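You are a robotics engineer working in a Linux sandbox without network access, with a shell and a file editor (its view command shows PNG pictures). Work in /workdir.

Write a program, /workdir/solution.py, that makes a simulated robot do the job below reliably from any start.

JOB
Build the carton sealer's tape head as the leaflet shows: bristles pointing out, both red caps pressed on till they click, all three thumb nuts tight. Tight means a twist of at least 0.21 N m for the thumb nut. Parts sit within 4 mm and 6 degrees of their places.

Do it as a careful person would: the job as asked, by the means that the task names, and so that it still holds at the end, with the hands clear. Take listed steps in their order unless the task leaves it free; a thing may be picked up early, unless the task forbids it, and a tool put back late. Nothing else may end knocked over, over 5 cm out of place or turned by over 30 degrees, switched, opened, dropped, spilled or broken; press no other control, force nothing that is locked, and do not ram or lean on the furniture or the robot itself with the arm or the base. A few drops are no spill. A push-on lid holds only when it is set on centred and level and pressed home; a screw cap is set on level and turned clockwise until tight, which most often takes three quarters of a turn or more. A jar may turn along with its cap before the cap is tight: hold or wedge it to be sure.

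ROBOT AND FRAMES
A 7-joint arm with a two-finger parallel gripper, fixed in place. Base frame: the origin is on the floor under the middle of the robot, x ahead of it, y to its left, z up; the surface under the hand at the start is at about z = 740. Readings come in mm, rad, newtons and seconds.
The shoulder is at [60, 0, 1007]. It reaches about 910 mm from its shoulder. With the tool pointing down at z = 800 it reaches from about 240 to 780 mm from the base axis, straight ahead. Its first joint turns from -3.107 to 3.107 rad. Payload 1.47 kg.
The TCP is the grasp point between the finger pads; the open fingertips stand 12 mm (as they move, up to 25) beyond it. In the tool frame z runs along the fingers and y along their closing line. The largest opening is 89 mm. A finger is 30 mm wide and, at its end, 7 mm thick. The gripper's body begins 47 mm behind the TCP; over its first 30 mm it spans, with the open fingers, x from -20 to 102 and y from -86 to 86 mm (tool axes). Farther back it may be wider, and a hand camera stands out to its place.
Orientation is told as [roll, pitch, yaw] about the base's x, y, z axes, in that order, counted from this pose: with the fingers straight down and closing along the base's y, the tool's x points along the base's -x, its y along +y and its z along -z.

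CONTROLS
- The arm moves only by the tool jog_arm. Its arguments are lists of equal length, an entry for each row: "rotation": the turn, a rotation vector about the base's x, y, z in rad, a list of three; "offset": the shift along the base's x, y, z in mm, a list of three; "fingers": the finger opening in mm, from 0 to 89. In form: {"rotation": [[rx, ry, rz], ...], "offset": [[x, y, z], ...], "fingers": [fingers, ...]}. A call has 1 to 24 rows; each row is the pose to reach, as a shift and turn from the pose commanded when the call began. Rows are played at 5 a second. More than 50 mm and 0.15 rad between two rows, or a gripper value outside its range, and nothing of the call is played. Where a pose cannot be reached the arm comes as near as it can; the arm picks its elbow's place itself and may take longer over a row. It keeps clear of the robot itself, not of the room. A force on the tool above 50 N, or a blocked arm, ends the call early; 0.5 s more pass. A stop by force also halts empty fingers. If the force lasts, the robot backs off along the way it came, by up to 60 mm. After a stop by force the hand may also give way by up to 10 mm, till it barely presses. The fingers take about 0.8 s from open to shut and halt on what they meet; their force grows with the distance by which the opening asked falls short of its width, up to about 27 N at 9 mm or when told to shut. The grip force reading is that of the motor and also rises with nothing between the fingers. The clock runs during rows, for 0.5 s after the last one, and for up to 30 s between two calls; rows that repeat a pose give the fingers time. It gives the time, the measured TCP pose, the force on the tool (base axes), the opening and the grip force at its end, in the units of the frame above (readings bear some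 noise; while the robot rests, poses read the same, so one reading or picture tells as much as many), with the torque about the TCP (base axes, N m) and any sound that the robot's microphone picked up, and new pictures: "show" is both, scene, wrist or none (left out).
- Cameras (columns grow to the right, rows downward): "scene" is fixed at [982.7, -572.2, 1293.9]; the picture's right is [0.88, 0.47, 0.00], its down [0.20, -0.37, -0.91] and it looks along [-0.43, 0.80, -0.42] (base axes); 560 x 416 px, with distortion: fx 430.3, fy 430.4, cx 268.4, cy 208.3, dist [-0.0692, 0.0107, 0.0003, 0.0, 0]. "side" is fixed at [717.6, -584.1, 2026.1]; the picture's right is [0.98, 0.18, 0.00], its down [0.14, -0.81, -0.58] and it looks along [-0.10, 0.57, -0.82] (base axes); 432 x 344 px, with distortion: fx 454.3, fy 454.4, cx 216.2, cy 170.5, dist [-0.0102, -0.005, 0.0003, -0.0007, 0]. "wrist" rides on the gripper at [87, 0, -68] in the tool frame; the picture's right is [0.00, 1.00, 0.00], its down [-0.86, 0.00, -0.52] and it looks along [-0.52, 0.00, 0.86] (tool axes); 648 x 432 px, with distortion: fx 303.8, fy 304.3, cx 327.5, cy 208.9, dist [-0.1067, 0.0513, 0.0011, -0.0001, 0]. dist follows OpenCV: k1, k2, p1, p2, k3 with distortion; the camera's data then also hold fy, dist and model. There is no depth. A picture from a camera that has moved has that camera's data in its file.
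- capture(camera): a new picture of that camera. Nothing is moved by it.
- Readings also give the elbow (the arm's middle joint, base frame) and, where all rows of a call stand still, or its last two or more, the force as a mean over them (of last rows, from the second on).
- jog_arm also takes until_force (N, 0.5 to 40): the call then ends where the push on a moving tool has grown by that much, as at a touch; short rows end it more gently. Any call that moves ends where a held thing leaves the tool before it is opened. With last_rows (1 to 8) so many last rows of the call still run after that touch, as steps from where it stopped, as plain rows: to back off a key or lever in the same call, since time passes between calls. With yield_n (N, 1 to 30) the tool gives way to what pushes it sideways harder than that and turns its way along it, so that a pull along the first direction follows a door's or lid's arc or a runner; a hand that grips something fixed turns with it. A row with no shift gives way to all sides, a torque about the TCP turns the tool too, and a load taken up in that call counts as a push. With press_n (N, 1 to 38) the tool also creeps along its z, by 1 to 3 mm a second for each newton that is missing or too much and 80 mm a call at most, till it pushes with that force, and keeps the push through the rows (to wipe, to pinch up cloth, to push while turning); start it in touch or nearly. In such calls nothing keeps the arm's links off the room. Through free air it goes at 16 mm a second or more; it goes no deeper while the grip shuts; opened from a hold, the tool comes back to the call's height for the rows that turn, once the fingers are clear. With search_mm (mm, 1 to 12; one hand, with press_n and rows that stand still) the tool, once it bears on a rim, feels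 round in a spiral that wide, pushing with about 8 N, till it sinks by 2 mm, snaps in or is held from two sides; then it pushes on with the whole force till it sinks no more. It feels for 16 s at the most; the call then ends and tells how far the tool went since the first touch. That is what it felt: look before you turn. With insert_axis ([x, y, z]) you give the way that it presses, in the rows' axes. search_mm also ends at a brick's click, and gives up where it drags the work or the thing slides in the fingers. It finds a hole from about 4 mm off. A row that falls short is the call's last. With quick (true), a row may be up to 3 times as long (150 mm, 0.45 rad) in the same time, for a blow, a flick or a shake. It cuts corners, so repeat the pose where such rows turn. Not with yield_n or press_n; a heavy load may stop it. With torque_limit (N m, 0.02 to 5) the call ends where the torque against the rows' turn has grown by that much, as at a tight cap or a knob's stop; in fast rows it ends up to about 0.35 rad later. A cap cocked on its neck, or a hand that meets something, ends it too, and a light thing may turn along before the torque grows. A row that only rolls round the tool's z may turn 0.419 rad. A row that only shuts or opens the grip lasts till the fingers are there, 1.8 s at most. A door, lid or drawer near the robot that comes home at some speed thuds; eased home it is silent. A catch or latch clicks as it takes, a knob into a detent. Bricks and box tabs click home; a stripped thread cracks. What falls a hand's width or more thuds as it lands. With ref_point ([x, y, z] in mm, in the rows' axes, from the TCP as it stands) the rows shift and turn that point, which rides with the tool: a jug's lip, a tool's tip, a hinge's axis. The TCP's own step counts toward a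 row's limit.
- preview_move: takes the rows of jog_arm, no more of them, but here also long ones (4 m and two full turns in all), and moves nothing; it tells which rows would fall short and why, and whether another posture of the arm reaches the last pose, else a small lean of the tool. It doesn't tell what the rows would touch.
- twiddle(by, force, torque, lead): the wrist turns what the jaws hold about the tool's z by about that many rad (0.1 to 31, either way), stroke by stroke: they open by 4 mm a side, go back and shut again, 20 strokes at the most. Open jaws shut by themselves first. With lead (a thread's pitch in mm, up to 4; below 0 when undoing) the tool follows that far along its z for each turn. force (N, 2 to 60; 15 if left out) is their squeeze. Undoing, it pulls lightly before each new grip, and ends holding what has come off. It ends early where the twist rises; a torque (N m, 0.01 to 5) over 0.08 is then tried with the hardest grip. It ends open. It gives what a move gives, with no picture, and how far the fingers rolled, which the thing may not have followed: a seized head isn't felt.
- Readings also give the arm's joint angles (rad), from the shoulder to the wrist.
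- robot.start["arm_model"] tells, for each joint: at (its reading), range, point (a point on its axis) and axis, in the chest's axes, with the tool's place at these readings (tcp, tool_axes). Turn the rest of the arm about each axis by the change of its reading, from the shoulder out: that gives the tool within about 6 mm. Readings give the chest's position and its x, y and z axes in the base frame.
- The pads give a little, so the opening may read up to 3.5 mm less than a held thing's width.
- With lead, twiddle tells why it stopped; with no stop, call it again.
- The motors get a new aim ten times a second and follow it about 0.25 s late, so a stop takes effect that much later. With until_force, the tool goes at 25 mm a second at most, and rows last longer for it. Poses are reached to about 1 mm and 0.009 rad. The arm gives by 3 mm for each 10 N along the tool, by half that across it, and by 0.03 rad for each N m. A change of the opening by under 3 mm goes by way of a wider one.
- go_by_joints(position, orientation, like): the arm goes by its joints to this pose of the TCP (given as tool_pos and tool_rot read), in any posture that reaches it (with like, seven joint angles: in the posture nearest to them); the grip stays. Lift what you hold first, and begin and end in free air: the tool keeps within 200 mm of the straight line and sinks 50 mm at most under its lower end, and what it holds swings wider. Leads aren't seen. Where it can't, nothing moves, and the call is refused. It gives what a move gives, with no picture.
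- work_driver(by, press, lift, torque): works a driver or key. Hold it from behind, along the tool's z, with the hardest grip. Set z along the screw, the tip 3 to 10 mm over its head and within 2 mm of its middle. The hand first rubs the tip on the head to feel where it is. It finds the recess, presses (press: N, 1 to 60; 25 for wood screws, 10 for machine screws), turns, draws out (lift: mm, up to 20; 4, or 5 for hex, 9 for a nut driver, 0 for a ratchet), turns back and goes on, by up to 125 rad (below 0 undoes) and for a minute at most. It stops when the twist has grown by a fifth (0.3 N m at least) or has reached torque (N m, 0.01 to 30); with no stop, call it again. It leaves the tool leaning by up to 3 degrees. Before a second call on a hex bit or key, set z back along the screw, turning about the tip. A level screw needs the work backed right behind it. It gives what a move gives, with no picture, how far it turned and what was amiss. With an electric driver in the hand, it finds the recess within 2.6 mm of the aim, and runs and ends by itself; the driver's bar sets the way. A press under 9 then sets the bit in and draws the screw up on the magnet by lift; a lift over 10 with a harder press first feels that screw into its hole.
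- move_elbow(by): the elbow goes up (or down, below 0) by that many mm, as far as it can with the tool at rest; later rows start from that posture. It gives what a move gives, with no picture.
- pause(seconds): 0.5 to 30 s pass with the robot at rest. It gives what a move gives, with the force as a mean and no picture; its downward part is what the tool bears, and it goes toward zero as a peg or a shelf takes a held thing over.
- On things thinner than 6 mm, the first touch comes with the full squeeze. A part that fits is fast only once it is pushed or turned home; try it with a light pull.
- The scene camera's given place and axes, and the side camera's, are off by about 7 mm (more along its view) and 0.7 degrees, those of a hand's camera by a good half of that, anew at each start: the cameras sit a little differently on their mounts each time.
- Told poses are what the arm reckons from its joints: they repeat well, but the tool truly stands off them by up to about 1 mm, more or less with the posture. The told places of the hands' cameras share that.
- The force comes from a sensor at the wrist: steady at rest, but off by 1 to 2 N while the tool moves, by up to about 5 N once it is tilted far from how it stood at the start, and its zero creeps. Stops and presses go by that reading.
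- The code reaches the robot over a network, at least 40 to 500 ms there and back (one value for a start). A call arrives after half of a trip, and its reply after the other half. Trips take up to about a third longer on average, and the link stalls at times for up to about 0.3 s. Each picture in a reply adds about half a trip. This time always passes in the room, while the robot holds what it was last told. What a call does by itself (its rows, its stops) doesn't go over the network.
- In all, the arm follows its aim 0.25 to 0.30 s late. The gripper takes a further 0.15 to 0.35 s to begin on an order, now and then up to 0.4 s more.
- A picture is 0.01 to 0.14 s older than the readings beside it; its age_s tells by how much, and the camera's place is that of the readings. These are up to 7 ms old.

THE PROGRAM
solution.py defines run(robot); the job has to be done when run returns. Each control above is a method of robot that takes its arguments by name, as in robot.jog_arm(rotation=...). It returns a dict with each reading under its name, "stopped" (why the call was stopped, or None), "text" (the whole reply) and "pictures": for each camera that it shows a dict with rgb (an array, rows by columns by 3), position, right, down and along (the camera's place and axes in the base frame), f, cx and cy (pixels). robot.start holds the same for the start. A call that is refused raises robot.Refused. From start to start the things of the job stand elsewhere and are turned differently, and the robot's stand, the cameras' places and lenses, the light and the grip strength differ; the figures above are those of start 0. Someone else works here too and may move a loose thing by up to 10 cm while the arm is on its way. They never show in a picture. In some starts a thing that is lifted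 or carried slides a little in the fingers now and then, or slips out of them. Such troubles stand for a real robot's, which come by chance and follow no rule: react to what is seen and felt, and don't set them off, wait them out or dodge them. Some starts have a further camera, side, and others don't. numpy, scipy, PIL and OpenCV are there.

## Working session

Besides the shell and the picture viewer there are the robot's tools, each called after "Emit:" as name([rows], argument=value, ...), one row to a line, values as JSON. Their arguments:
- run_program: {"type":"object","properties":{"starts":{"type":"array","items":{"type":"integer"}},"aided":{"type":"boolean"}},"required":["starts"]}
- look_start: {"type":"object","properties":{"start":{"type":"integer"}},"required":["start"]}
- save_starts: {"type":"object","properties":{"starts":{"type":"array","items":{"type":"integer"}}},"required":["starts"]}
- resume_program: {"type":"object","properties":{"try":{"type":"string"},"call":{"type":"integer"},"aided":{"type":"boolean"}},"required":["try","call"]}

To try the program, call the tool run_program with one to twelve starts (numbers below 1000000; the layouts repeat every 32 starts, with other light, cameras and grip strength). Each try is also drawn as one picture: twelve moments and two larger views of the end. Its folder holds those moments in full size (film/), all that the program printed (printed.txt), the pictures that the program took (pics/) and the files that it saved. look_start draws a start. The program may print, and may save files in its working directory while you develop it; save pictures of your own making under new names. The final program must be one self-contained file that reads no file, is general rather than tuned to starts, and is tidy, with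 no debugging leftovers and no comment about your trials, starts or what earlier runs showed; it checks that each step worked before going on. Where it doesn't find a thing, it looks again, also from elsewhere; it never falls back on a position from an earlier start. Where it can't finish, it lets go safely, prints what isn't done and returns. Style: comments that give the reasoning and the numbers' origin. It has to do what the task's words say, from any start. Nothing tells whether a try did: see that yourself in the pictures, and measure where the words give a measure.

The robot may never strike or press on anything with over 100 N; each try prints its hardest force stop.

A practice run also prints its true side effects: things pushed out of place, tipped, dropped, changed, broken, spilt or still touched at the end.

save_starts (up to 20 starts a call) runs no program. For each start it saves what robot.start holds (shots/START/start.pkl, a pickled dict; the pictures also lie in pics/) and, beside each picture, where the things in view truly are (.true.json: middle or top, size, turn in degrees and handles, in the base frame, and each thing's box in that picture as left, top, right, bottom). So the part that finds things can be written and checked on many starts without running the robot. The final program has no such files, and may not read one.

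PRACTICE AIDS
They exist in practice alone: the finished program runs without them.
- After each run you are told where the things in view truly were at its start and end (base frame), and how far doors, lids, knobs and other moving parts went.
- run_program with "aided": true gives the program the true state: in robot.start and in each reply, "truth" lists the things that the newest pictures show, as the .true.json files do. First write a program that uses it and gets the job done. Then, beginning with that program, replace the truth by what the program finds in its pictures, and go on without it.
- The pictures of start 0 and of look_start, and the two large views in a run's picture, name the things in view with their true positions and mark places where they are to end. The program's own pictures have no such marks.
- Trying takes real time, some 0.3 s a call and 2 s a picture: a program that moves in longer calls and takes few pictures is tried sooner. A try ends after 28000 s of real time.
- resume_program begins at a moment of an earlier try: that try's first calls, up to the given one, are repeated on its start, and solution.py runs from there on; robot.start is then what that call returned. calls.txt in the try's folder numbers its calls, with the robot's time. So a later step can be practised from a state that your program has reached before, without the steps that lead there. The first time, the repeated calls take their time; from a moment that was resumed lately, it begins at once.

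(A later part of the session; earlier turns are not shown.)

View /workdir/v/a.png

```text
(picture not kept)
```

```bash
cd /workdir && ls && wc -l src/*.py *.py
```

```text
base0.py
exp1.py
geo.py
lib.py
m.npy
mont.py
pics
runs
sf2.py
sf3.py
sf4.py
shapefit.py
shots
solution.py
src
start0
t_survey.py
tr.py
v
  191 src/a_geom.py
  130 src/b_shapes.py
  364 src/c_vision.py
   54 base0.py
   38 exp1.py
   22 geo.py
   14 lib.py
   12 mont.py
   18 sf2.py
   28 sf3.py
   22 sf4.py
   86 shapefit.py
  215 solution.py
   19 t_survey.py
   10 tr.py
 1223 total
```

```bash
cd /workdir && cat src/a_geom.py src/b_shapes.py
```

```text
import functools

import cv2
import numpy as np
from scipy import ndimage
from scipy.spatial import ConvexHull
from scipy.spatial.transform import Rotation

# ----------------------------------------------------------------------------------------
# Poses: 4 x 4 matrices, mm and rad.
# ----------------------------------------------------------------------------------------

BENCH = 740.0                           # height of the bench top, from the robot's data sheet
X, Y, Z = np.eye(3)
TOOL_DOWN = np.diag([-1.0, 1.0, -1.0])  # the tool's axes at roll = pitch = yaw = 0


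def pose(shift=(0, 0, 0), turn=(0, 0, 0)):
    """Pose from a shift and a rotation (vector or matrix)."""
    T = np.eye(4)
    turn = np.asarray(turn, float)
    T[:3, :3] = turn if turn.ndim == 2 else cv2.Rodrigues(turn)[0]
    T[:3, 3] = shift
    return T


def inv(T):
    return pose(-T[:3, :3].T @ T[:3, 3], T[:3, :3].T)


def apply(T, points):
    return np.asarray(points, float) @ T[:3, :3].T + T[:3, 3]


def rotvec(T):
    return Rotation.from_matrix(T[:3, :3]).as_rotvec()


def shifted(T, shift):
    return pose(shift) @ T


def nudged(T, twist):
    """T shifted by twist[:3] and turned about its own origin by twist[3:], in outer axes."""
    return pose(T[:3, 3] + twist[:3], pose(turn=twist[3:])[:3, :3] @ T[:3, :3])


def twist_between(A, B):
    """The twist with which nudged() takes A to B."""
    return np.r_[B[:3, 3] - A[:3, 3], rotvec(B[:3, :3] @ A[:3, :3].T)]


def norm(v):
    return float(np.linalg.norm(v))


def unit(v):
    return v / np.maximum(np.linalg.norm(v, axis=-1, keepdims=True), 1e-9)


def wrap(angle):
    return (angle + np.pi) % (2 * np.pi) - np.pi


def heading(v):
    return float(np.arctan2(v[1], v[0]))


def lean(T):
    """Angle between a pose's z axis and the vertical."""
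    return float(np.arccos(np.clip(T[2, 2], -1, 1)))


# ----------------------------------------------------------------------------------------
# Solids. Every thing is a few upright cylinders and convex prisms. The same solids give the
# outlines to look for, what hides what, and the clearance of the hand.
# ----------------------------------------------------------------------------------------

EDGE_STEP = 2.0  # mm between edge samples: about 4 px in a close picture


def line(a, b):
    """Samples of a straight edge as rows of point and tangent, kept off its corners."""
    a, b = np.asarray(a, float), np.asarray(b, float)
    count = int(np.clip(norm(b - a) / EDGE_STEP, 2, 60))
    t = np.linspace(0, 1, count + 2)[1:-1, None]
    return np.c_[a + t * (b - a), np.tile(unit(b - a), (count, 1))]


def circle(x, y, z, radius):
    t = np.linspace(0, 2 * np.pi, 4 * max(4, int(1.6 * radius / EDGE_STEP)), endpoint=False)
    cos, sin = np.cos(t), np.sin(t)
    return np.c_[x + radius * cos, y + radius * sin, z + 0 * t, -sin, cos, 0 * t]


def outline(corners, z):
    return np.vstack([line((*a, z), (*b, z)) for a, b in zip(corners, np.roll(corners, -1, 0))])


def rectangle(x0, x1, y0, y1):
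    return [(x0, y0), (x1, y0), (x1, y1), (x0, y1)]


def span_inside(start, rate):
    """Range of t in which start + rate * t <= 0 holds in every column."""
    t = -start / np.where(np.abs(rate) < 1e-9, 1e-9, rate)
    falling = rate <= -1e-9
    return np.where(falling, t, -np.inf).max(1), np.where(falling, np.inf, t).min(1)


class Block:
    """The convex hull of some points."""

    def __init__(self, points, colour=None):
        self.hull, self.colour = np.array(points, float), colour
        hull = ConvexHull(self.hull)
        faces = np.unique(hull.equations.round(6) + 0.0, axis=0)
        self.normals, self.levels, self.triangles = faces[:, :3], -faces[:, 3], self.hull[hull.simplices]

    def distance(self, points):
        """Distance to the farthest face plane: exact off a face, too small off a corner."""
        return (points @ self.normals.T - self.levels).max(1)

    def crossing(self, eye, rays, grow):
        return span_inside(self.normals @ eye - self.levels - grow, rays @ self.normals.T)

    def skin(self, step):
        """Points all over the surface, about a step apart."""
        points = []
        for a, b, c in self.triangles:
            u, v = np.meshgrid(*[np.linspace(0, 1, int(2 * norm(end - a) / step) + 2) for end in (b, c)])
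            points.append(a + np.c_[u[u + v <= 1], v[u + v <= 1]] @ [b - a, c - a])
        points = np.vstack([self.hull] + points)
        return points[np.unique((points / step).round().astype(int), axis=0, return_index=True)[1]]


class Prism(Block):
    def __init__(self, corners, z0, z1, colour):
        super().__init__([(*c, z) for z in (z0, z1) for c in corners], colour)
        self.corners, self.z0, self.z1 = np.array(corners, float), z0, z1

    def edges(self):
        uprights = [line((*c, self.z0), (*c, self.z1)) for c in self.corners]
        return np.vstack([outline(self.corners, self.z0), outline(self.corners, self.z1)] + uprights)


class Cylinder:
    def __init__(self, x, y, radius, z0, z1, colour):
        self.centre, self.radius = np.array([x, y], float), radius
        self.z0, self.z1, self.colour = z0, z1, colour
        self.hull = self.edges()[:, :3]

    def crossing(self, eye, rays, grow):
        enter, leave = span_inside(np.array([eye[2] - self.z1, self.z0 - eye[2]]) - grow, rays[:, 2:] * [1, -1])
        off = eye[:2] - self.centre
        a, b = (rays[:, :2] ** 2).sum(1) + 1e-9, rays[:, :2] @ off
        root = np.sqrt(np.maximum(b * b - a * (off @ off - (self.radius + grow) ** 2), 0))
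        return np.maximum(enter, (-b - root) / a), np.minimum(leave, (-b + root) / a)

    def skin(self, step):
        heights = np.linspace(self.z0, self.z1, int((self.z1 - self.z0) / step) + 2)
        return np.vstack([circle(*self.centre, z, self.radius)[::2, :3] for z in heights])

    def edges(self):
        return np.vstack([circle(*self.centre, z, self.radius) for z in (self.z0, self.z1)])

    def flanks(self, eye):
        """The two lines along which the mantle turns away from the eye."""
        off = eye[:2] - self.centre
        if norm(off) < 1.5 * self.radius:
            return np.zeros((0, 6))
        half = np.arccos(self.radius / norm(off))
        feet = [self.centre + self.radius * np.array([np.cos(a), np.sin(a)])
                for a in (heading(off) - half, heading(off) + half)]
        return np.vstack([line((*foot, self.z0), (*foot, self.z1)) for foot in feet])


def box(x0, x1, y0, y1, z0, z1, colour=None):
    return Prism(rectangle(x0, x1, y0, y1), z0, z1, colour)


def hidden_by(solids, T, eye, points, grow):
    """Which points lie behind the solids at pose T, these being grown by so many mm."""
    back = inv(T)
    eye, points = apply(back, eye), apply(back, points)
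    hidden = np.zeros(len(points), bool)
    for solid in solids:
        enter, leave = solid.crossing(eye, points - eye, grow)
        hidden |= np.maximum(enter, 0) < np.minimum(leave, 1)
    return hidden


# ----------------------------------------------------------------------------------------
# The things on the bench. Their sizes were measured by fitting these models to close-up
# pictures, to about 0.2 mm. A thing's own frame has z up and its origin on its underside.
# ----------------------------------------------------------------------------------------

UNSEEN, MAT, PALE, BLACK, YELLOW, ORANGE, RED, BLUE, WOOD = range(9)


class Shape:
    """solids: its body. edges: the edges that show well. colours: the colour classes that
    its outline is filled with. rests: the poses in which it can lie on the bench, the usual
    one first. round_: alike from all sides of its z axis. flips: other turns that leave it
    as it was."""

    def __init__(self, name, solids, edges, colours, rests=(pose(),), round_=False, flips=()):
        self.name, self.solids, self.edges = name, solids, np.vstack(edges)
        self.colours, self.rests, self.round, self.flips = colours, rests, round_, [pose(), *flips]
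        self.hull = np.vstack([solid.hull for solid in solids])
        self.middle = (self.hull.min(0) + self.hull.max(0)) / 2
        self.radius = np.linalg.norm(self.hull - self.middle, axis=1).max()
        self.height = self.hull[:, 2].max()
        self.skin = np.vstack([solid.skin(2.5 if self.radius < 150 else 8.0) for solid in solids])


def pin(x, y, radius, z0, top):
    """A pin's shank and the rim of its end face, inside a chamfer of about 0.3 radii."""
    return Cylinder(x, y, radius, z0, top - 0.3 * radius, None), circle(x, y, top, 0.7 * radius)


def tube(name, radius, height, bore, colours):
    """A roller or spacer. It stands on the bench or on a peg of the 9 mm board, or it lies."""
    body = Cylinder(0, 0, radius, 0.3, height - 0.5, colours[0])
    edges = [body.edges(), circle(0, 0, 0, bore), circle(0, 0, height, bore)]
    rests = [pose(), pose(9 * Z), pose((-height / 2, 0, radius), np.pi / 2 * Y)]
    return Shape(name, [body], edges, colours, rests, True, [pose(height * Z, np.pi * X)])


DECK = 8.3                                           # top face of the side plate
STUDS = [(-110.0, 44.5), (110.0, 44.5), (0.0, -3.5)]
STUD_TOP, PIN_TOP, COLLAR_TOP = 88.8, 69.5, 13.7
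STOP_PIN_TOP, BRUSH_PIN_TOP = 19.5, 38.5
ARM_THICKNESS, LINK_PIN_TOP, AXLE_TOP = 8.0, 24.0, 69.6
LINK_PIN_X, AXLE_X = 54.1, 90.0                      # along a swing arm, from its hub
ARM_SPREAD = np.radians(35)                          # as the stop pins set it


def side_plate():
    deck = Prism([(-125, 61.5), (-125, -23.5), (-85, -61.5), (85, -61.5), (125, -23.5), (125, 61.5)], 0, DECK, PALE)
    pins = [pin(x, y, 3.9, DECK, STUD_TOP) for x, y in STUDS]
    pins += [pin(x, 41.5, 3.9, COLLAR_TOP, PIN_TOP) for x in (-72, 0, 72)]
    for side in (-1, 1):
        pins += [pin(42 * side, 10.5, 4.9, DECK, PIN_TOP), pin(59.2 * side, -14.1, 2.4, DECK, STOP_PIN_TOP),
                 pin(12 * side, -51.5, 2.6, DECK, BRUSH_PIN_TOP)]
    shanks, ends = zip(*pins)
    return Shape("side plate", [deck, *shanks], [outline(deck.corners, DECK), *ends], [PALE])


def swing_arm():
    bar, hub = box(-12, 102, -12, 12, 0, ARM_THICKNESS, YELLOW), Cylinder(0, 0, 11, ARM_THICKNESS, 60, YELLOW)
    shanks, ends = zip(pin(LINK_PIN_X, 0, 2.5, ARM_THICKNESS, LINK_PIN_TOP), pin(AXLE_X, 0, 3.9, ARM_THICKNESS, AXLE_TOP))
    edges = [outline(bar.corners, ARM_THICKNESS), circle(0, 0, 60.4, 10.6), circle(0, 0, 60.8, 5.6),
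             circle(30, 0, ARM_THICKNESS, 3.6), *ends]
    return Shape("swing arm", [bar, hub, *shanks], edges, [YELLOW])


def link_bar():
    bar = box(-82, 82, -7.9, 7.9, 0, 6.8, BLACK)
    edges = [bar.edges()] + [circle(x, 0, z, 3.5) for x in (-73, 73) for z in (0, 6.8)]
    flips = [pose(turn=np.pi * Z), pose(6.8 * Z, np.pi * X), pose(6.8 * Z, np.pi * Y)]
    return Shape("link bar", [bar], edges, [BLACK], [pose(16 * Z), pose()], flips=flips)  # its rest is 16 mm high


def tape_brush():
    block, bristles = box(-21.9, 21.9, -7, 7, 0, 60, BLUE), box(-6.4, 6.4, -27.2, -7, 6, 54.2, BLACK)
    edges = [block.edges(), bristles.edges()] + [circle(x, 0, z, 3.5) for x in (-12, 12) for z in (0, 60)]
    return Shape("tape brush", [block, bristles], edges, [BLUE])


def cover_plate():
    solids = [box(-125, 125, -23.5, 61.5, 0, 3.9, PALE), box(-32, 32, -61.5, -23.5, 0, 3.9, PALE),
              Cylinder(0, 47.5, 6.8, 3.9, 15, BLACK), Cylinder(0, 47.5, 10.8, 15, 30.2, BLACK)]
    rim = [(-125, 61.5), (-125, -23.5), (-32, -23.5), (-32, -61.5), (32, -61.5), (32, -23.5), (125, -23.5), (125, 61.5)]
    edges = [outline(rim, 3.9), solids[3].edges(), circle(-80, 4.5, 3.9, 18.9), circle(80, 4.5, 3.9, 18.9)]
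    edges += [circle(x, y, 3.9, 4.7) for x, y in STUDS]
    return Shape("cover plate", solids, edges, [PALE, YELLOW], [pose(), pose(16 * Z)])


def retaining_cap():
    body = Cylinder(0, 0, 8.9, 0, 13.9, RED)
    return Shape("red cap", [body, Cylinder(0, 0, 4, 13.9, 16.5, RED)], [body.edges()], [RED, ORANGE], round_=True)


def thumb_nut():
    disc = Cylinder(0, 0, 14.5, 5, 14.7, YELLOW)
    return Shape("thumb nut", [disc, Cylinder(0, 0, 8, 0, 5, YELLOW)], [disc.edges(), circle(0, 0, 15, 4.4)],
                 [YELLOW], round_=True)


def leaflet():
    """A board 420 mm wide that leans back at 60 degrees, with the stand behind it."""
    corners = [(-210, 0, 5), (210, 0, 5), (210, 151, 265), (-210, 151, 265)]
    wedge = Block(corners + [(-210, 151, 5), (210, 151, 5)], PALE)
    return Shape("leaflet", [wedge], [line(corners[i - 1], corners[i]) for i in range(4)], [PALE, WOOD])


def parts_bin():
    """An open bin whose front is lower than its sides."""
    body = Block([(x, y, z) for x in (-68, 68) for y, z in [(0, 0), (0, 65), (45, 122), (215, 122), (215, 0)]], BLUE)
    return Shape("bin", [body], [outline(rectangle(-68, 68, 0, 215), 0)], [BLUE])


PLATE, ARM, LINK, BRUSH, COVER = side_plate(), swing_arm(), link_bar(), tape_brush(), cover_plate()
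CAP, NUT, LEAFLET, BIN = retaining_cap(), thumb_nut(), leaflet(), parts_bin()
RUBBER = tube("orange roller", 18.0, 50, 9.2, [ORANGE, RED])
GUIDE = tube("white roller", 11.0, 54, 4.4, [PALE])
BRASS = tube("brass roller", 12.7, 54, 4.9, [YELLOW])
SPACER = tube("black spacer", 8.85, 62, 4.5, [BLACK])


class Thing:
    """One thing on the bench, with its pose in the base frame."""

    def __init__(self, shape, T):
        self.shape, self.T = shape, T

    @property
    def middle(self):
        return apply(self.T, self.shape.middle)
```

```bash
cd /workdir && cat src/c_vision.py
```

```text
# ----------------------------------------------------------------------------------------
# The hand, in the tool frame.
# ----------------------------------------------------------------------------------------

OPEN = 89.0
# The wrist camera's place and axes (right, down, along) from the data sheet.
MOUNT = pose((87, 0, -68), unit(np.array([[0, 1, 0], [-0.856, 0, -0.517], [-0.517, 0, 0.856]])).T)


def tip_z(opening):
    """How far the fingertips stand beyond the TCP: they swing on 55 mm links, which gives
    the data sheet's 12 mm when open and 25 mm at most."""
    return 11.6 - 42.0 + np.sqrt(55.0 ** 2 - (35.5 - (OPEN - opening) / 2) ** 2)


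@functools.lru_cache(maxsize=None)
def finger_solids(opening):
    """Each finger: a pad 7 mm thick with a narrower rib behind it that runs up into the
    linkage. Rows: half width, distance out from the pad's face, height above the tip."""
    pad = [(15.5, 0, 0), (15.5, 7.3, 0), (15.5, 0, 39), (15.5, 7.3, 39)]
    rib = [(15.5, 7.3, 1), (7.5, 13.5, 6), (7.5, 32, 58), (7.5, 42, 88), (15, 17, 46), (15, 4, 46), (15, 4, 88)]
    return [Block([(x * half, side * (opening / 2 + out), tip_z(opening) - up) for half, out, up in rows for x in (-1, 1)])
            for rows in (pad, rib) for side in (-1, 1)]


# ----------------------------------------------------------------------------------------
# Pictures. Only the wrist camera resolves the half millimetre that the fits need.
# ----------------------------------------------------------------------------------------

MAT_TINT = np.array([0.76, 1.0, 0.87])  # colour of the bench's mat beside neutral grey


class View:
    """One wrist picture. camera.error corrects the place that it is told to be taken from."""

    def __init__(self, picture, opening, camera):
        self.rgb = np.asarray(picture["rgb"], np.float32)
        self.size = np.array(self.rgb.shape[1::-1])
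        self.focal = np.array([picture["f"], picture.get("fy", picture["f"])])
        self.centre = np.array([picture["cx"], picture["cy"]])
        self.dist = np.asarray(picture.get("dist", np.zeros(5)), float)
        axes = np.array([picture["right"], picture["down"], picture["along"]]).T
        self.hand = pose(picture["position"], Rotation.from_matrix(axes).as_matrix()) @ inv(MOUNT)
        self.fingers, self.camera = finger_solids(round(opening)), camera

    @property
    def T(self):
        return self.hand @ nudged(MOUNT, self.camera.error)

    def project(self, points):
        """Pixels of base-frame points; those far outside the picture stay far outside."""
        local = apply(inv(self.T), points)
        xy = local[..., :2] / np.maximum(local[..., 2:], 1.0)
        xy /= np.maximum(np.linalg.norm(xy, axis=-1, keepdims=True) / 20, 1)
        r2 = np.minimum((xy ** 2).sum(-1, keepdims=True), 2.0)
        k1, k2, p1, p2, k3 = self.dist
        skew = 2 * xy @ np.array([[p2], [p1]])
        return (xy * (1 + r2 * (k1 + r2 * (k2 + r2 * k3)) + skew) + r2 * [p2, p1]) * self.focal + self.centre

    def inside(self, pixels, margin):
        return ((pixels > margin) & (pixels < self.size - 1 - margin)).all(-1)

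    def silhouette(self, solids, T, grow=0):
        mask = np.zeros(self.rgb.shape[:2], np.uint8)
        for solid in solids:
            fill_hull(mask, self.project(apply(T, solid.hull)), 1)
        return grown(mask, grow) > 0

    def colours(self):
        """The colour class of each pixel. The mat sets the white balance and the brightness."""
        rgb = cv2.GaussianBlur(self.rgb, (0, 0), 0.8) * self.camera.balance.astype(np.float32)
        hue, saturation, value = cv2.split(cv2.cvtColor(rgb, cv2.COLOR_RGB2HSV))
        red, green, blue = cv2.split(rgb + 2)
        mat = (green > 1.12 * red) & (green > 0.95 * blue) & (hue > 85)
        value = value / (np.median(value[mat]) if mat.mean() > 0.03 else self.camera.mat_level)
        classes = np.select(
            [(saturation > 0.42) & (hue > 195) & (hue < 250) & (value > 0.2),
             (saturation > 0.55) & ((hue < 6) | (hue > 330)) & (value > 0.25),
             (saturation > 0.62) & (hue < 20) & (value > 0.25),
             (saturation > 0.62) & (hue > 34) & (hue < 85) & (value > 0.2),
             (saturation > 0.30) & (hue > 42) & (hue < 85) & (value > 0.35),
             (saturation > 0.28) & (hue > 15) & (hue <= 42) & (value > 0.35),
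             (saturation > 0.30) & ((hue <= 15) | (hue > 330)) & (value > 0.6),
             mat & (value > 0.33),
             value < 0.68],
            [BLUE, RED, ORANGE, YELLOW, YELLOW, WOOD, RED, MAT, BLACK], PALE).astype(np.uint8)
        classes[self.silhouette(self.fingers, self.hand, self.camera.finger_margin)] = UNSEEN
        return classes

    def visible_edges(self, thing, others):
        """The thing's edge samples that nothing hides: points, pixels and normals in the picture."""
        eye = self.T[:3, 3]
        own_eye = apply(inv(thing.T), eye)
        solids = thing.shape.solids
        edges = np.vstack([thing.shape.edges] + [s.flanks(own_eye) for s in solids if isinstance(s, Cylinder)])
        points, ahead = apply(thing.T, edges[:, :3]), apply(thing.T, edges[:, :3] + 0.1 * edges[:, 3:])
        keep = self.inside(self.project(points), 6)
        screens = [(solids, thing.T, -0.15), (self.fingers, self.hand, 0.8)]
        screens += [(other.shape.solids, other.T, 0.7) for other in others if may_hide(other, thing, eye)]
        for screen, T, grow in screens:
            keep[keep] = ~hidden_by(screen, T, eye, points[keep], grow)
        pixels = self.project(points[keep])
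        return points[keep], pixels, unit(self.project(ahead[keep]) - pixels)[:, ::-1] * [1, -1]

    def find_edges(self, pixels, normals, reach):
        """For each sample, the offset along its normal to the likeliest colour step within
        reach, and how steep that step is (levels per pixel)."""
        offsets = np.arange(-reach - 1.5, reach + 1.51, 0.5)
        across = pixels[:, None] + offsets[:, None] * normals[:, None]
        along = (normals[:, ::-1] * [1, -1])[:, None]
        profile = sum(cv2.remap(self.rgb, (across + k * along).astype(np.float32), None, cv2.INTER_CUBIC,
                                borderMode=cv2.BORDER_REPLICATE) for k in (-1, 0, 1)) / 3
        slope = np.linalg.norm(profile[:, 4:] - profile[:, :-4], axis=2) / 2
        before, here, after = slope[:, :-2], slope[:, 1:-1], slope[:, 2:]
        offsets = offsets[3:-3]
        merit = ((here >= before) & (here > after)) * np.sqrt(here) * np.exp(-(offsets / reach) ** 2)
        best = np.arange(len(pixels)), merit.argmax(1)
        a, b, c, found = before[best], here[best], after[best], merit[best] > 0
        return offsets[best[1]] + found * 0.25 * (a - c) / np.minimum(a - 2 * b + c, -1e-6), found * b


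class Camera:
    """What is learnt about the wrist camera at this start."""

    def __init__(self):
        self.error = np.zeros(6)     # twist of the true mount from the told one
        self.finger_margin = 14      # px: the 4 mm that the mount may be off, seen from 90 mm
        self.balance, self.mat_level = np.ones(3), 100.0

    def learn_colours(self, views):
        pixels = np.vstack([cv2.blur(view.rgb, (5, 5))[::4, ::4].reshape(-1, 3) for view in views])
        red, green, blue = pixels.T
        mat = np.median(pixels[(2 * green > 1.15 * (red + blue)) & (green > 1.05 * red) & (green > 40)], axis=0)
        self.balance, self.mat_level = MAT_TINT * mat[1] / mat, mat[1]


def fill_hull(image, pixels, value):
    cv2.fillConvexPoly(image, cv2.convexHull(np.round(pixels * 8).astype(np.int32)), value, shift=3)


def grown(mask, by):
    return cv2.dilate(mask.astype(np.uint8), cv2.getStructuringElement(cv2.MORPH_ELLIPSE, (2 * by + 1,) * 2))


def may_hide(screen, thing, eye):
    """Whether the spheres round two things overlap as the eye sees them."""
    a, b = screen.middle - eye, thing.middle - eye
    spread = sum(np.arcsin(min(1, t.shape.radius / norm(d))) for t, d in ((screen, a), (thing, b)))
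    return screen is not thing and np.arccos(np.clip(unit(a) @ unit(b), -1, 1)) < spread


# ----------------------------------------------------------------------------------------
# Fine poses: a model's edges are pulled onto the picture's edges by least squares.
# ----------------------------------------------------------------------------------------

EDGE_NOISE = 1.0  # px; five times one sample's scatter, as neighbouring samples err together


def edge_equations(view, thing, others, reach):
    """Weighted offsets of the edges in one view, their derivatives by the thing's twist, and
    for each sample whether a clear edge lies within a pixel of it."""
    points, pixels, normals = view.visible_edges(thing, others)
    if len(points) < 4:
        return np.zeros((0, 6)), np.zeros(0), np.zeros(0, bool)
    offset, slope = view.find_edges(pixels, normals, reach)
    weight = np.sqrt((slope > 3) * np.minimum(slope / 15, 1) / (1 + (4 * offset / reach) ** 2)) / EDGE_NOISE
    by_shift = np.stack([((view.project(points + 0.01 * e) - pixels) * normals).sum(1) / 0.01 for e in np.eye(3)], 1)
    jacobian = np.c_[by_shift, np.cross(points - thing.T[:3, 3], by_shift)]
    return jacobian * weight[:, None], offset * weight, (slope > 3) & (np.abs(offset) < 1)


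def fit(thing, views, others, doubt, axes=np.eye(3), reaches=(6, 4, 2.5, 2, 2)):
    """Refines thing.T. doubt: how far it may be off at the outset, along and about the given
    axes. Returns the share of the edge samples that were found."""
    first, turn = thing.T, np.kron(np.eye(2), axes)
    prior = turn @ np.diag(1 / np.square(doubt)) @ turn.T
    found = []
    for reach in reaches:
        J, offsets, found = (np.concatenate(rows) for rows in zip(*[edge_equations(v, thing, others, reach) for v in views]))
        thing.T = nudged(thing.T, np.linalg.solve(J.T @ J + prior, J.T @ offsets - prior @ twist_between(first, thing.T)))
    return found.sum() / max(len(found), 25)


def calibrate(camera, plate, views, others):
    """Finds the camera's true mount together with the side plate's pose, from views all round
    the plate. Each view also gets the arm's own scatter of 0.35 mm and 0.5 mrad."""
    doubt = np.array([20, 20, 0.01, 1e-4, 1e-4, 0.2, 4, 4, 4, 0.008, 0.008, 0.008])
    scatter = np.diag(1 / np.square([0.35] * 3 + [0.0005] * 3))
    first = plate.T

    def as_plate_twist(origin, axes):
        """Moving the camera about an origin looks like the opposite move of the plate."""
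        lever = np.cross(np.eye(3), plate.T[:3, 3] - origin).T
        return -np.block([[axes, lever @ axes], [np.zeros((3, 3)), axes]])

    for reach in (14, 10, 7, 5, 3, 2, 2):
        H = np.diag(1 / doubt ** 2)
        g = -H @ np.r_[twist_between(first, plate.T), camera.error]
        for view in views:
            J, offsets, _ = edge_equations(view, plate, others, reach)
            A = np.c_[J, J @ as_plate_twist(view.T[:3, 3], view.hand[:3, :3])]
            B = J @ as_plate_twist(view.hand[:3, 3], np.eye(3))
            absorbed = A.T @ B @ np.linalg.inv(B.T @ B + scatter)
            H += A.T @ A - absorbed @ B.T @ A
            g += A.T @ offsets - absorbed @ B.T @ offsets
        step = np.linalg.solve(H, g)
        plate.T, camera.error = nudged(plate.T, step[:6]), camera.error + step[6:]
    camera.finger_margin = 4


# ----------------------------------------------------------------------------------------
# Rough poses: a model's silhouette is slid over the colour classes of several views.
# ----------------------------------------------------------------------------------------

class Search:
    """Looks for things in some views. What has been found is blanked out of them."""

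    CELL = 4.0                          # mm; a quarter of the narrowest part
    CORNER = np.array([-300.0, -1100.0])  # the map spans all that the arm reaches, and more
    CELLS = (400, 550)

    def __init__(self, views, known=()):
        self.views, self.known = views, []
        self.colours = [view.colours.copy() for view in views]
        self.grid = self.CORNER + self.CELL * np.stack(np.indices(self.CELLS), -1)
        self.pixels = functools.lru_cache(maxsize=None)(self.grid_pixels)
        for thing in known:
            self.accept(thing)

    def accept(self, thing):
        self.known.append(thing)
        for view, colours in zip(self.views, self.colours):
            blank = view.silhouette(thing.shape.solids, thing.T, 2)
            if thing.shape is not LEAFLET:  # whose print has every colour
                blank &= np.isin(colours, thing.shape.colours + [BLACK, PALE])
            colours[blank] = UNSEEN

    def grid_pixels(self, height):
        points = np.dstack([self.grid, np.full(self.CELLS, BENCH + height)])
        return [view.project(points).astype(np.float32) for view in self.views]

    def share(self, classes, height):
        """Map of the share of the views that show one of these classes at that height."""
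        seen = [cv2.remap(c, p, None, cv2.INTER_NEAREST) for c, p in zip(self.colours, self.pixels(height))]
        return sum(np.isin(s, classes) * 1.0 for s in seen) / np.maximum(sum(s != UNSEEN for s in seen), 1)

    def bench(self):
        """Map of the bench top: the hull of the large stretches of mat."""
        mat = ndimage.binary_opening(self.share([MAT], 0) > 0.5, iterations=3)
        labels, count = ndimage.label(mat)
        sizes = np.bincount(labels.ravel())[1:]
        hull = np.zeros(self.CELLS, np.uint8)
        if count:
            fill_hull(hull, np.argwhere(np.isin(labels, 1 + np.flatnonzero(sizes > 0.2 * sizes.max())))[:, ::-1], 1)
        return hull > 0

    def spots(self, shape, region):
        """Places in the region where there is enough of the shape's colour, the best first."""
        share = self.share(shape.colours[:1], 10 if shape.height < 35 or shape.radius > 60 else 25) * region
        width = np.ptp(shape.solids[0].hull[:, :2], axis=0).min() / self.CELL
        share = ndimage.gaussian_filter(share, width / 4)
        spots = []
        while share.max() > 0.3 and len(spots) < 14:
            spots.append(self.grid[np.unravel_index(share.argmax(), self.CELLS)])
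            share[np.linalg.norm(self.grid - spots[-1], axis=2) < 0.8 * shape.radius] = 0
        return spots

    def match(self, shape, rest, spot):
        """The best pose of a shape in one way of resting near a spot. Views and silhouettes
        are thrown onto a level plane, where a shift of the thing shifts its silhouette."""
        cell = max(1.5, shape.radius / 22)
        level = BENCH + min(apply(rest, shape.solids[0].hull.mean(0))[2], 40)
        half, play = int(1.5 * shape.radius / cell) + 3, int(0.9 * shape.radius / cell)
        steps = cell * np.arange(-half - play, half + play + 1)
        plane = np.stack(np.meshgrid(spot[0] + steps, spot[1] + steps, level), -1)[:, :, 0]
        tiles = [cv2.remap(c, v.project(plane).astype(np.float32), None, cv2.INTER_NEAREST)
                 for v, c in zip(self.views, self.colours)]
        order = np.argsort([-np.isin(t[half:-half, half:-half], shape.colours).sum() for t in tiles])[:4]
        layers = [(self.views[i].T[:3, 3], [np.isin(tiles[i], c).astype(np.float32)
                                            for c in (shape.colours, [BLACK], range(1, WOOD + 1))]) for i in order]
        turns = 1 if shape.round and abs(rest[2, 2]) > 0.9 else 36
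        best = (-np.inf, None)
        for yaw in np.arange(turns // 2 if turns > 1 and len(shape.flips) > 1 else turns) * 2 * np.pi / turns:
            T = pose(turn=yaw * Z) @ rest
            T = shifted(T, np.r_[spot - apply(T, shape.middle)[:2], BENCH])
            gain = 0
            for eye, (own, black, seen) in layers:
                drawn = np.zeros((2 * half + 1,) * 2, np.uint8)
                for solid in shape.solids:
                    rays = apply(T, solid.hull) - eye
                    flat = eye[:2] + rays[:, :2] * (level - eye[2]) / np.minimum(rays[:, 2:], -20)
                    if solid.colour is not None:
                        fill_hull(drawn, (flat - spot) / cell + half, 1 if solid.colour in shape.colours else 2)
                ring = grown(drawn > 0, 2) - (drawn > 0)
                for layer, template in ((own, 2.0 * (drawn == 1) + (drawn == 2) - 0.7 * ring),
                                        (black, 2.0 * (drawn == 2)), (seen, -1.0 * (drawn > 0))):
                    if template.any():
                        gain = gain + cv2.matchTemplate(layer, template.astype(np.float32), cv2.TM_CCORR)
            if np.ndim(gain) and gain.max() > best[0]:
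                row, column = np.unravel_index(gain.argmax(), gain.shape)
                best = (gain.max(), shifted(T, (cell * (column - play), cell * (row - play), 0)))
        return best[1]

    def likeness(self, thing):
        """How well the thing's silhouette is filled with its colour, less what spills over."""
        counts = np.zeros(4)
        solids = [s for s in thing.shape.solids if s.colour is not None]
        for view, colours in zip(self.views, self.colours):
            body = view.silhouette(solids, thing.T)
            if body.any():
                ring = (grown(body, 4) > grown(body, 1)) & (colours != UNSEEN)
                inner = colours[body & (colours != UNSEEN)]
                filled = np.isin(inner, thing.shape.colours).sum()
                if BLACK not in thing.shape.colours:  # bores, bristles and the knob are dark
                    filled += min((inner == BLACK).sum(), 0.25 * filled)
                counts += [filled, len(inner), np.isin(colours[ring], thing.shape.colours).sum(), ring.sum()]
        return counts[0] / max(counts[1], 60) - 0.5 * counts[2] / max(counts[3], 1)

    def settle(self, thing):
        """Fits a roughly placed thing to the edges and rates the result, 1 being perfect."""
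        views = [v for v in self.views if v.inside(v.project(apply(thing.T, thing.shape.hull)), 0).any()]
        if not views:
            return 0.0
        if thing.shape is BIN:
            return self.likeness(thing)
        reaches = (14, 10, 7, 4, 2.5, 2) if thing.shape.radius > 80 else (4, 3, 2, 2)
        return 0.5 * (fit(thing, views, self.known, resting_doubt(thing), reaches=reaches) + self.likeness(thing))

    def find(self, wanted, region):
        """Finds up to one thing for each shape in the list. Shapes that look alike are asked
        for together, so that each patch of colour goes to the one that fits it best."""
        rated = []
        for shape in dict.fromkeys(wanted):
            for spot in self.spots(shape, region):
                poses = [self.match(shape, rest, spot) for rest in shape.rests]
                things = [Thing(shape, T) for T in poses if T is not None]
                rated += [(self.settle(t), t) for t in things if self.likeness(t) > 0.35]
        found, wanted = [], list(wanted)
        for rating, thing in sorted(rated, key=lambda pair: -pair[0]):
            if rating > 0.55 and thing.shape in wanted and not any(overlap(thing, t) for t in self.known):
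                thing.rating = rating
                wanted.remove(thing.shape)
                found.append(thing)
                self.accept(thing)
        self.rated = rated
        return found


def resting_doubt(thing):
    """A thing at rest can only be shifted and turned on the bench, but the cover plate may lean
    on its wooden rest."""
    return (10, 10, 15, 0.2, 0.2, 0.2) if thing.shape is COVER else (10, 10, 0.4, 0.001, 0.001, 0.2)


def overlap(a, b):
    """Whether two things would stand inside each other."""
    if norm(a.middle - b.middle) > a.shape.radius + b.shape.radius:
        return False
    footprints = [cv2.convexHull((t.middle + 0.8 * (apply(t.T, t.shape.solids[0].hull) - t.middle))[:, :2].astype(np.float32))
                  for t in (a, b)]
    return cv2.intersectConvexConvex(*footprints)[0] > 1
```

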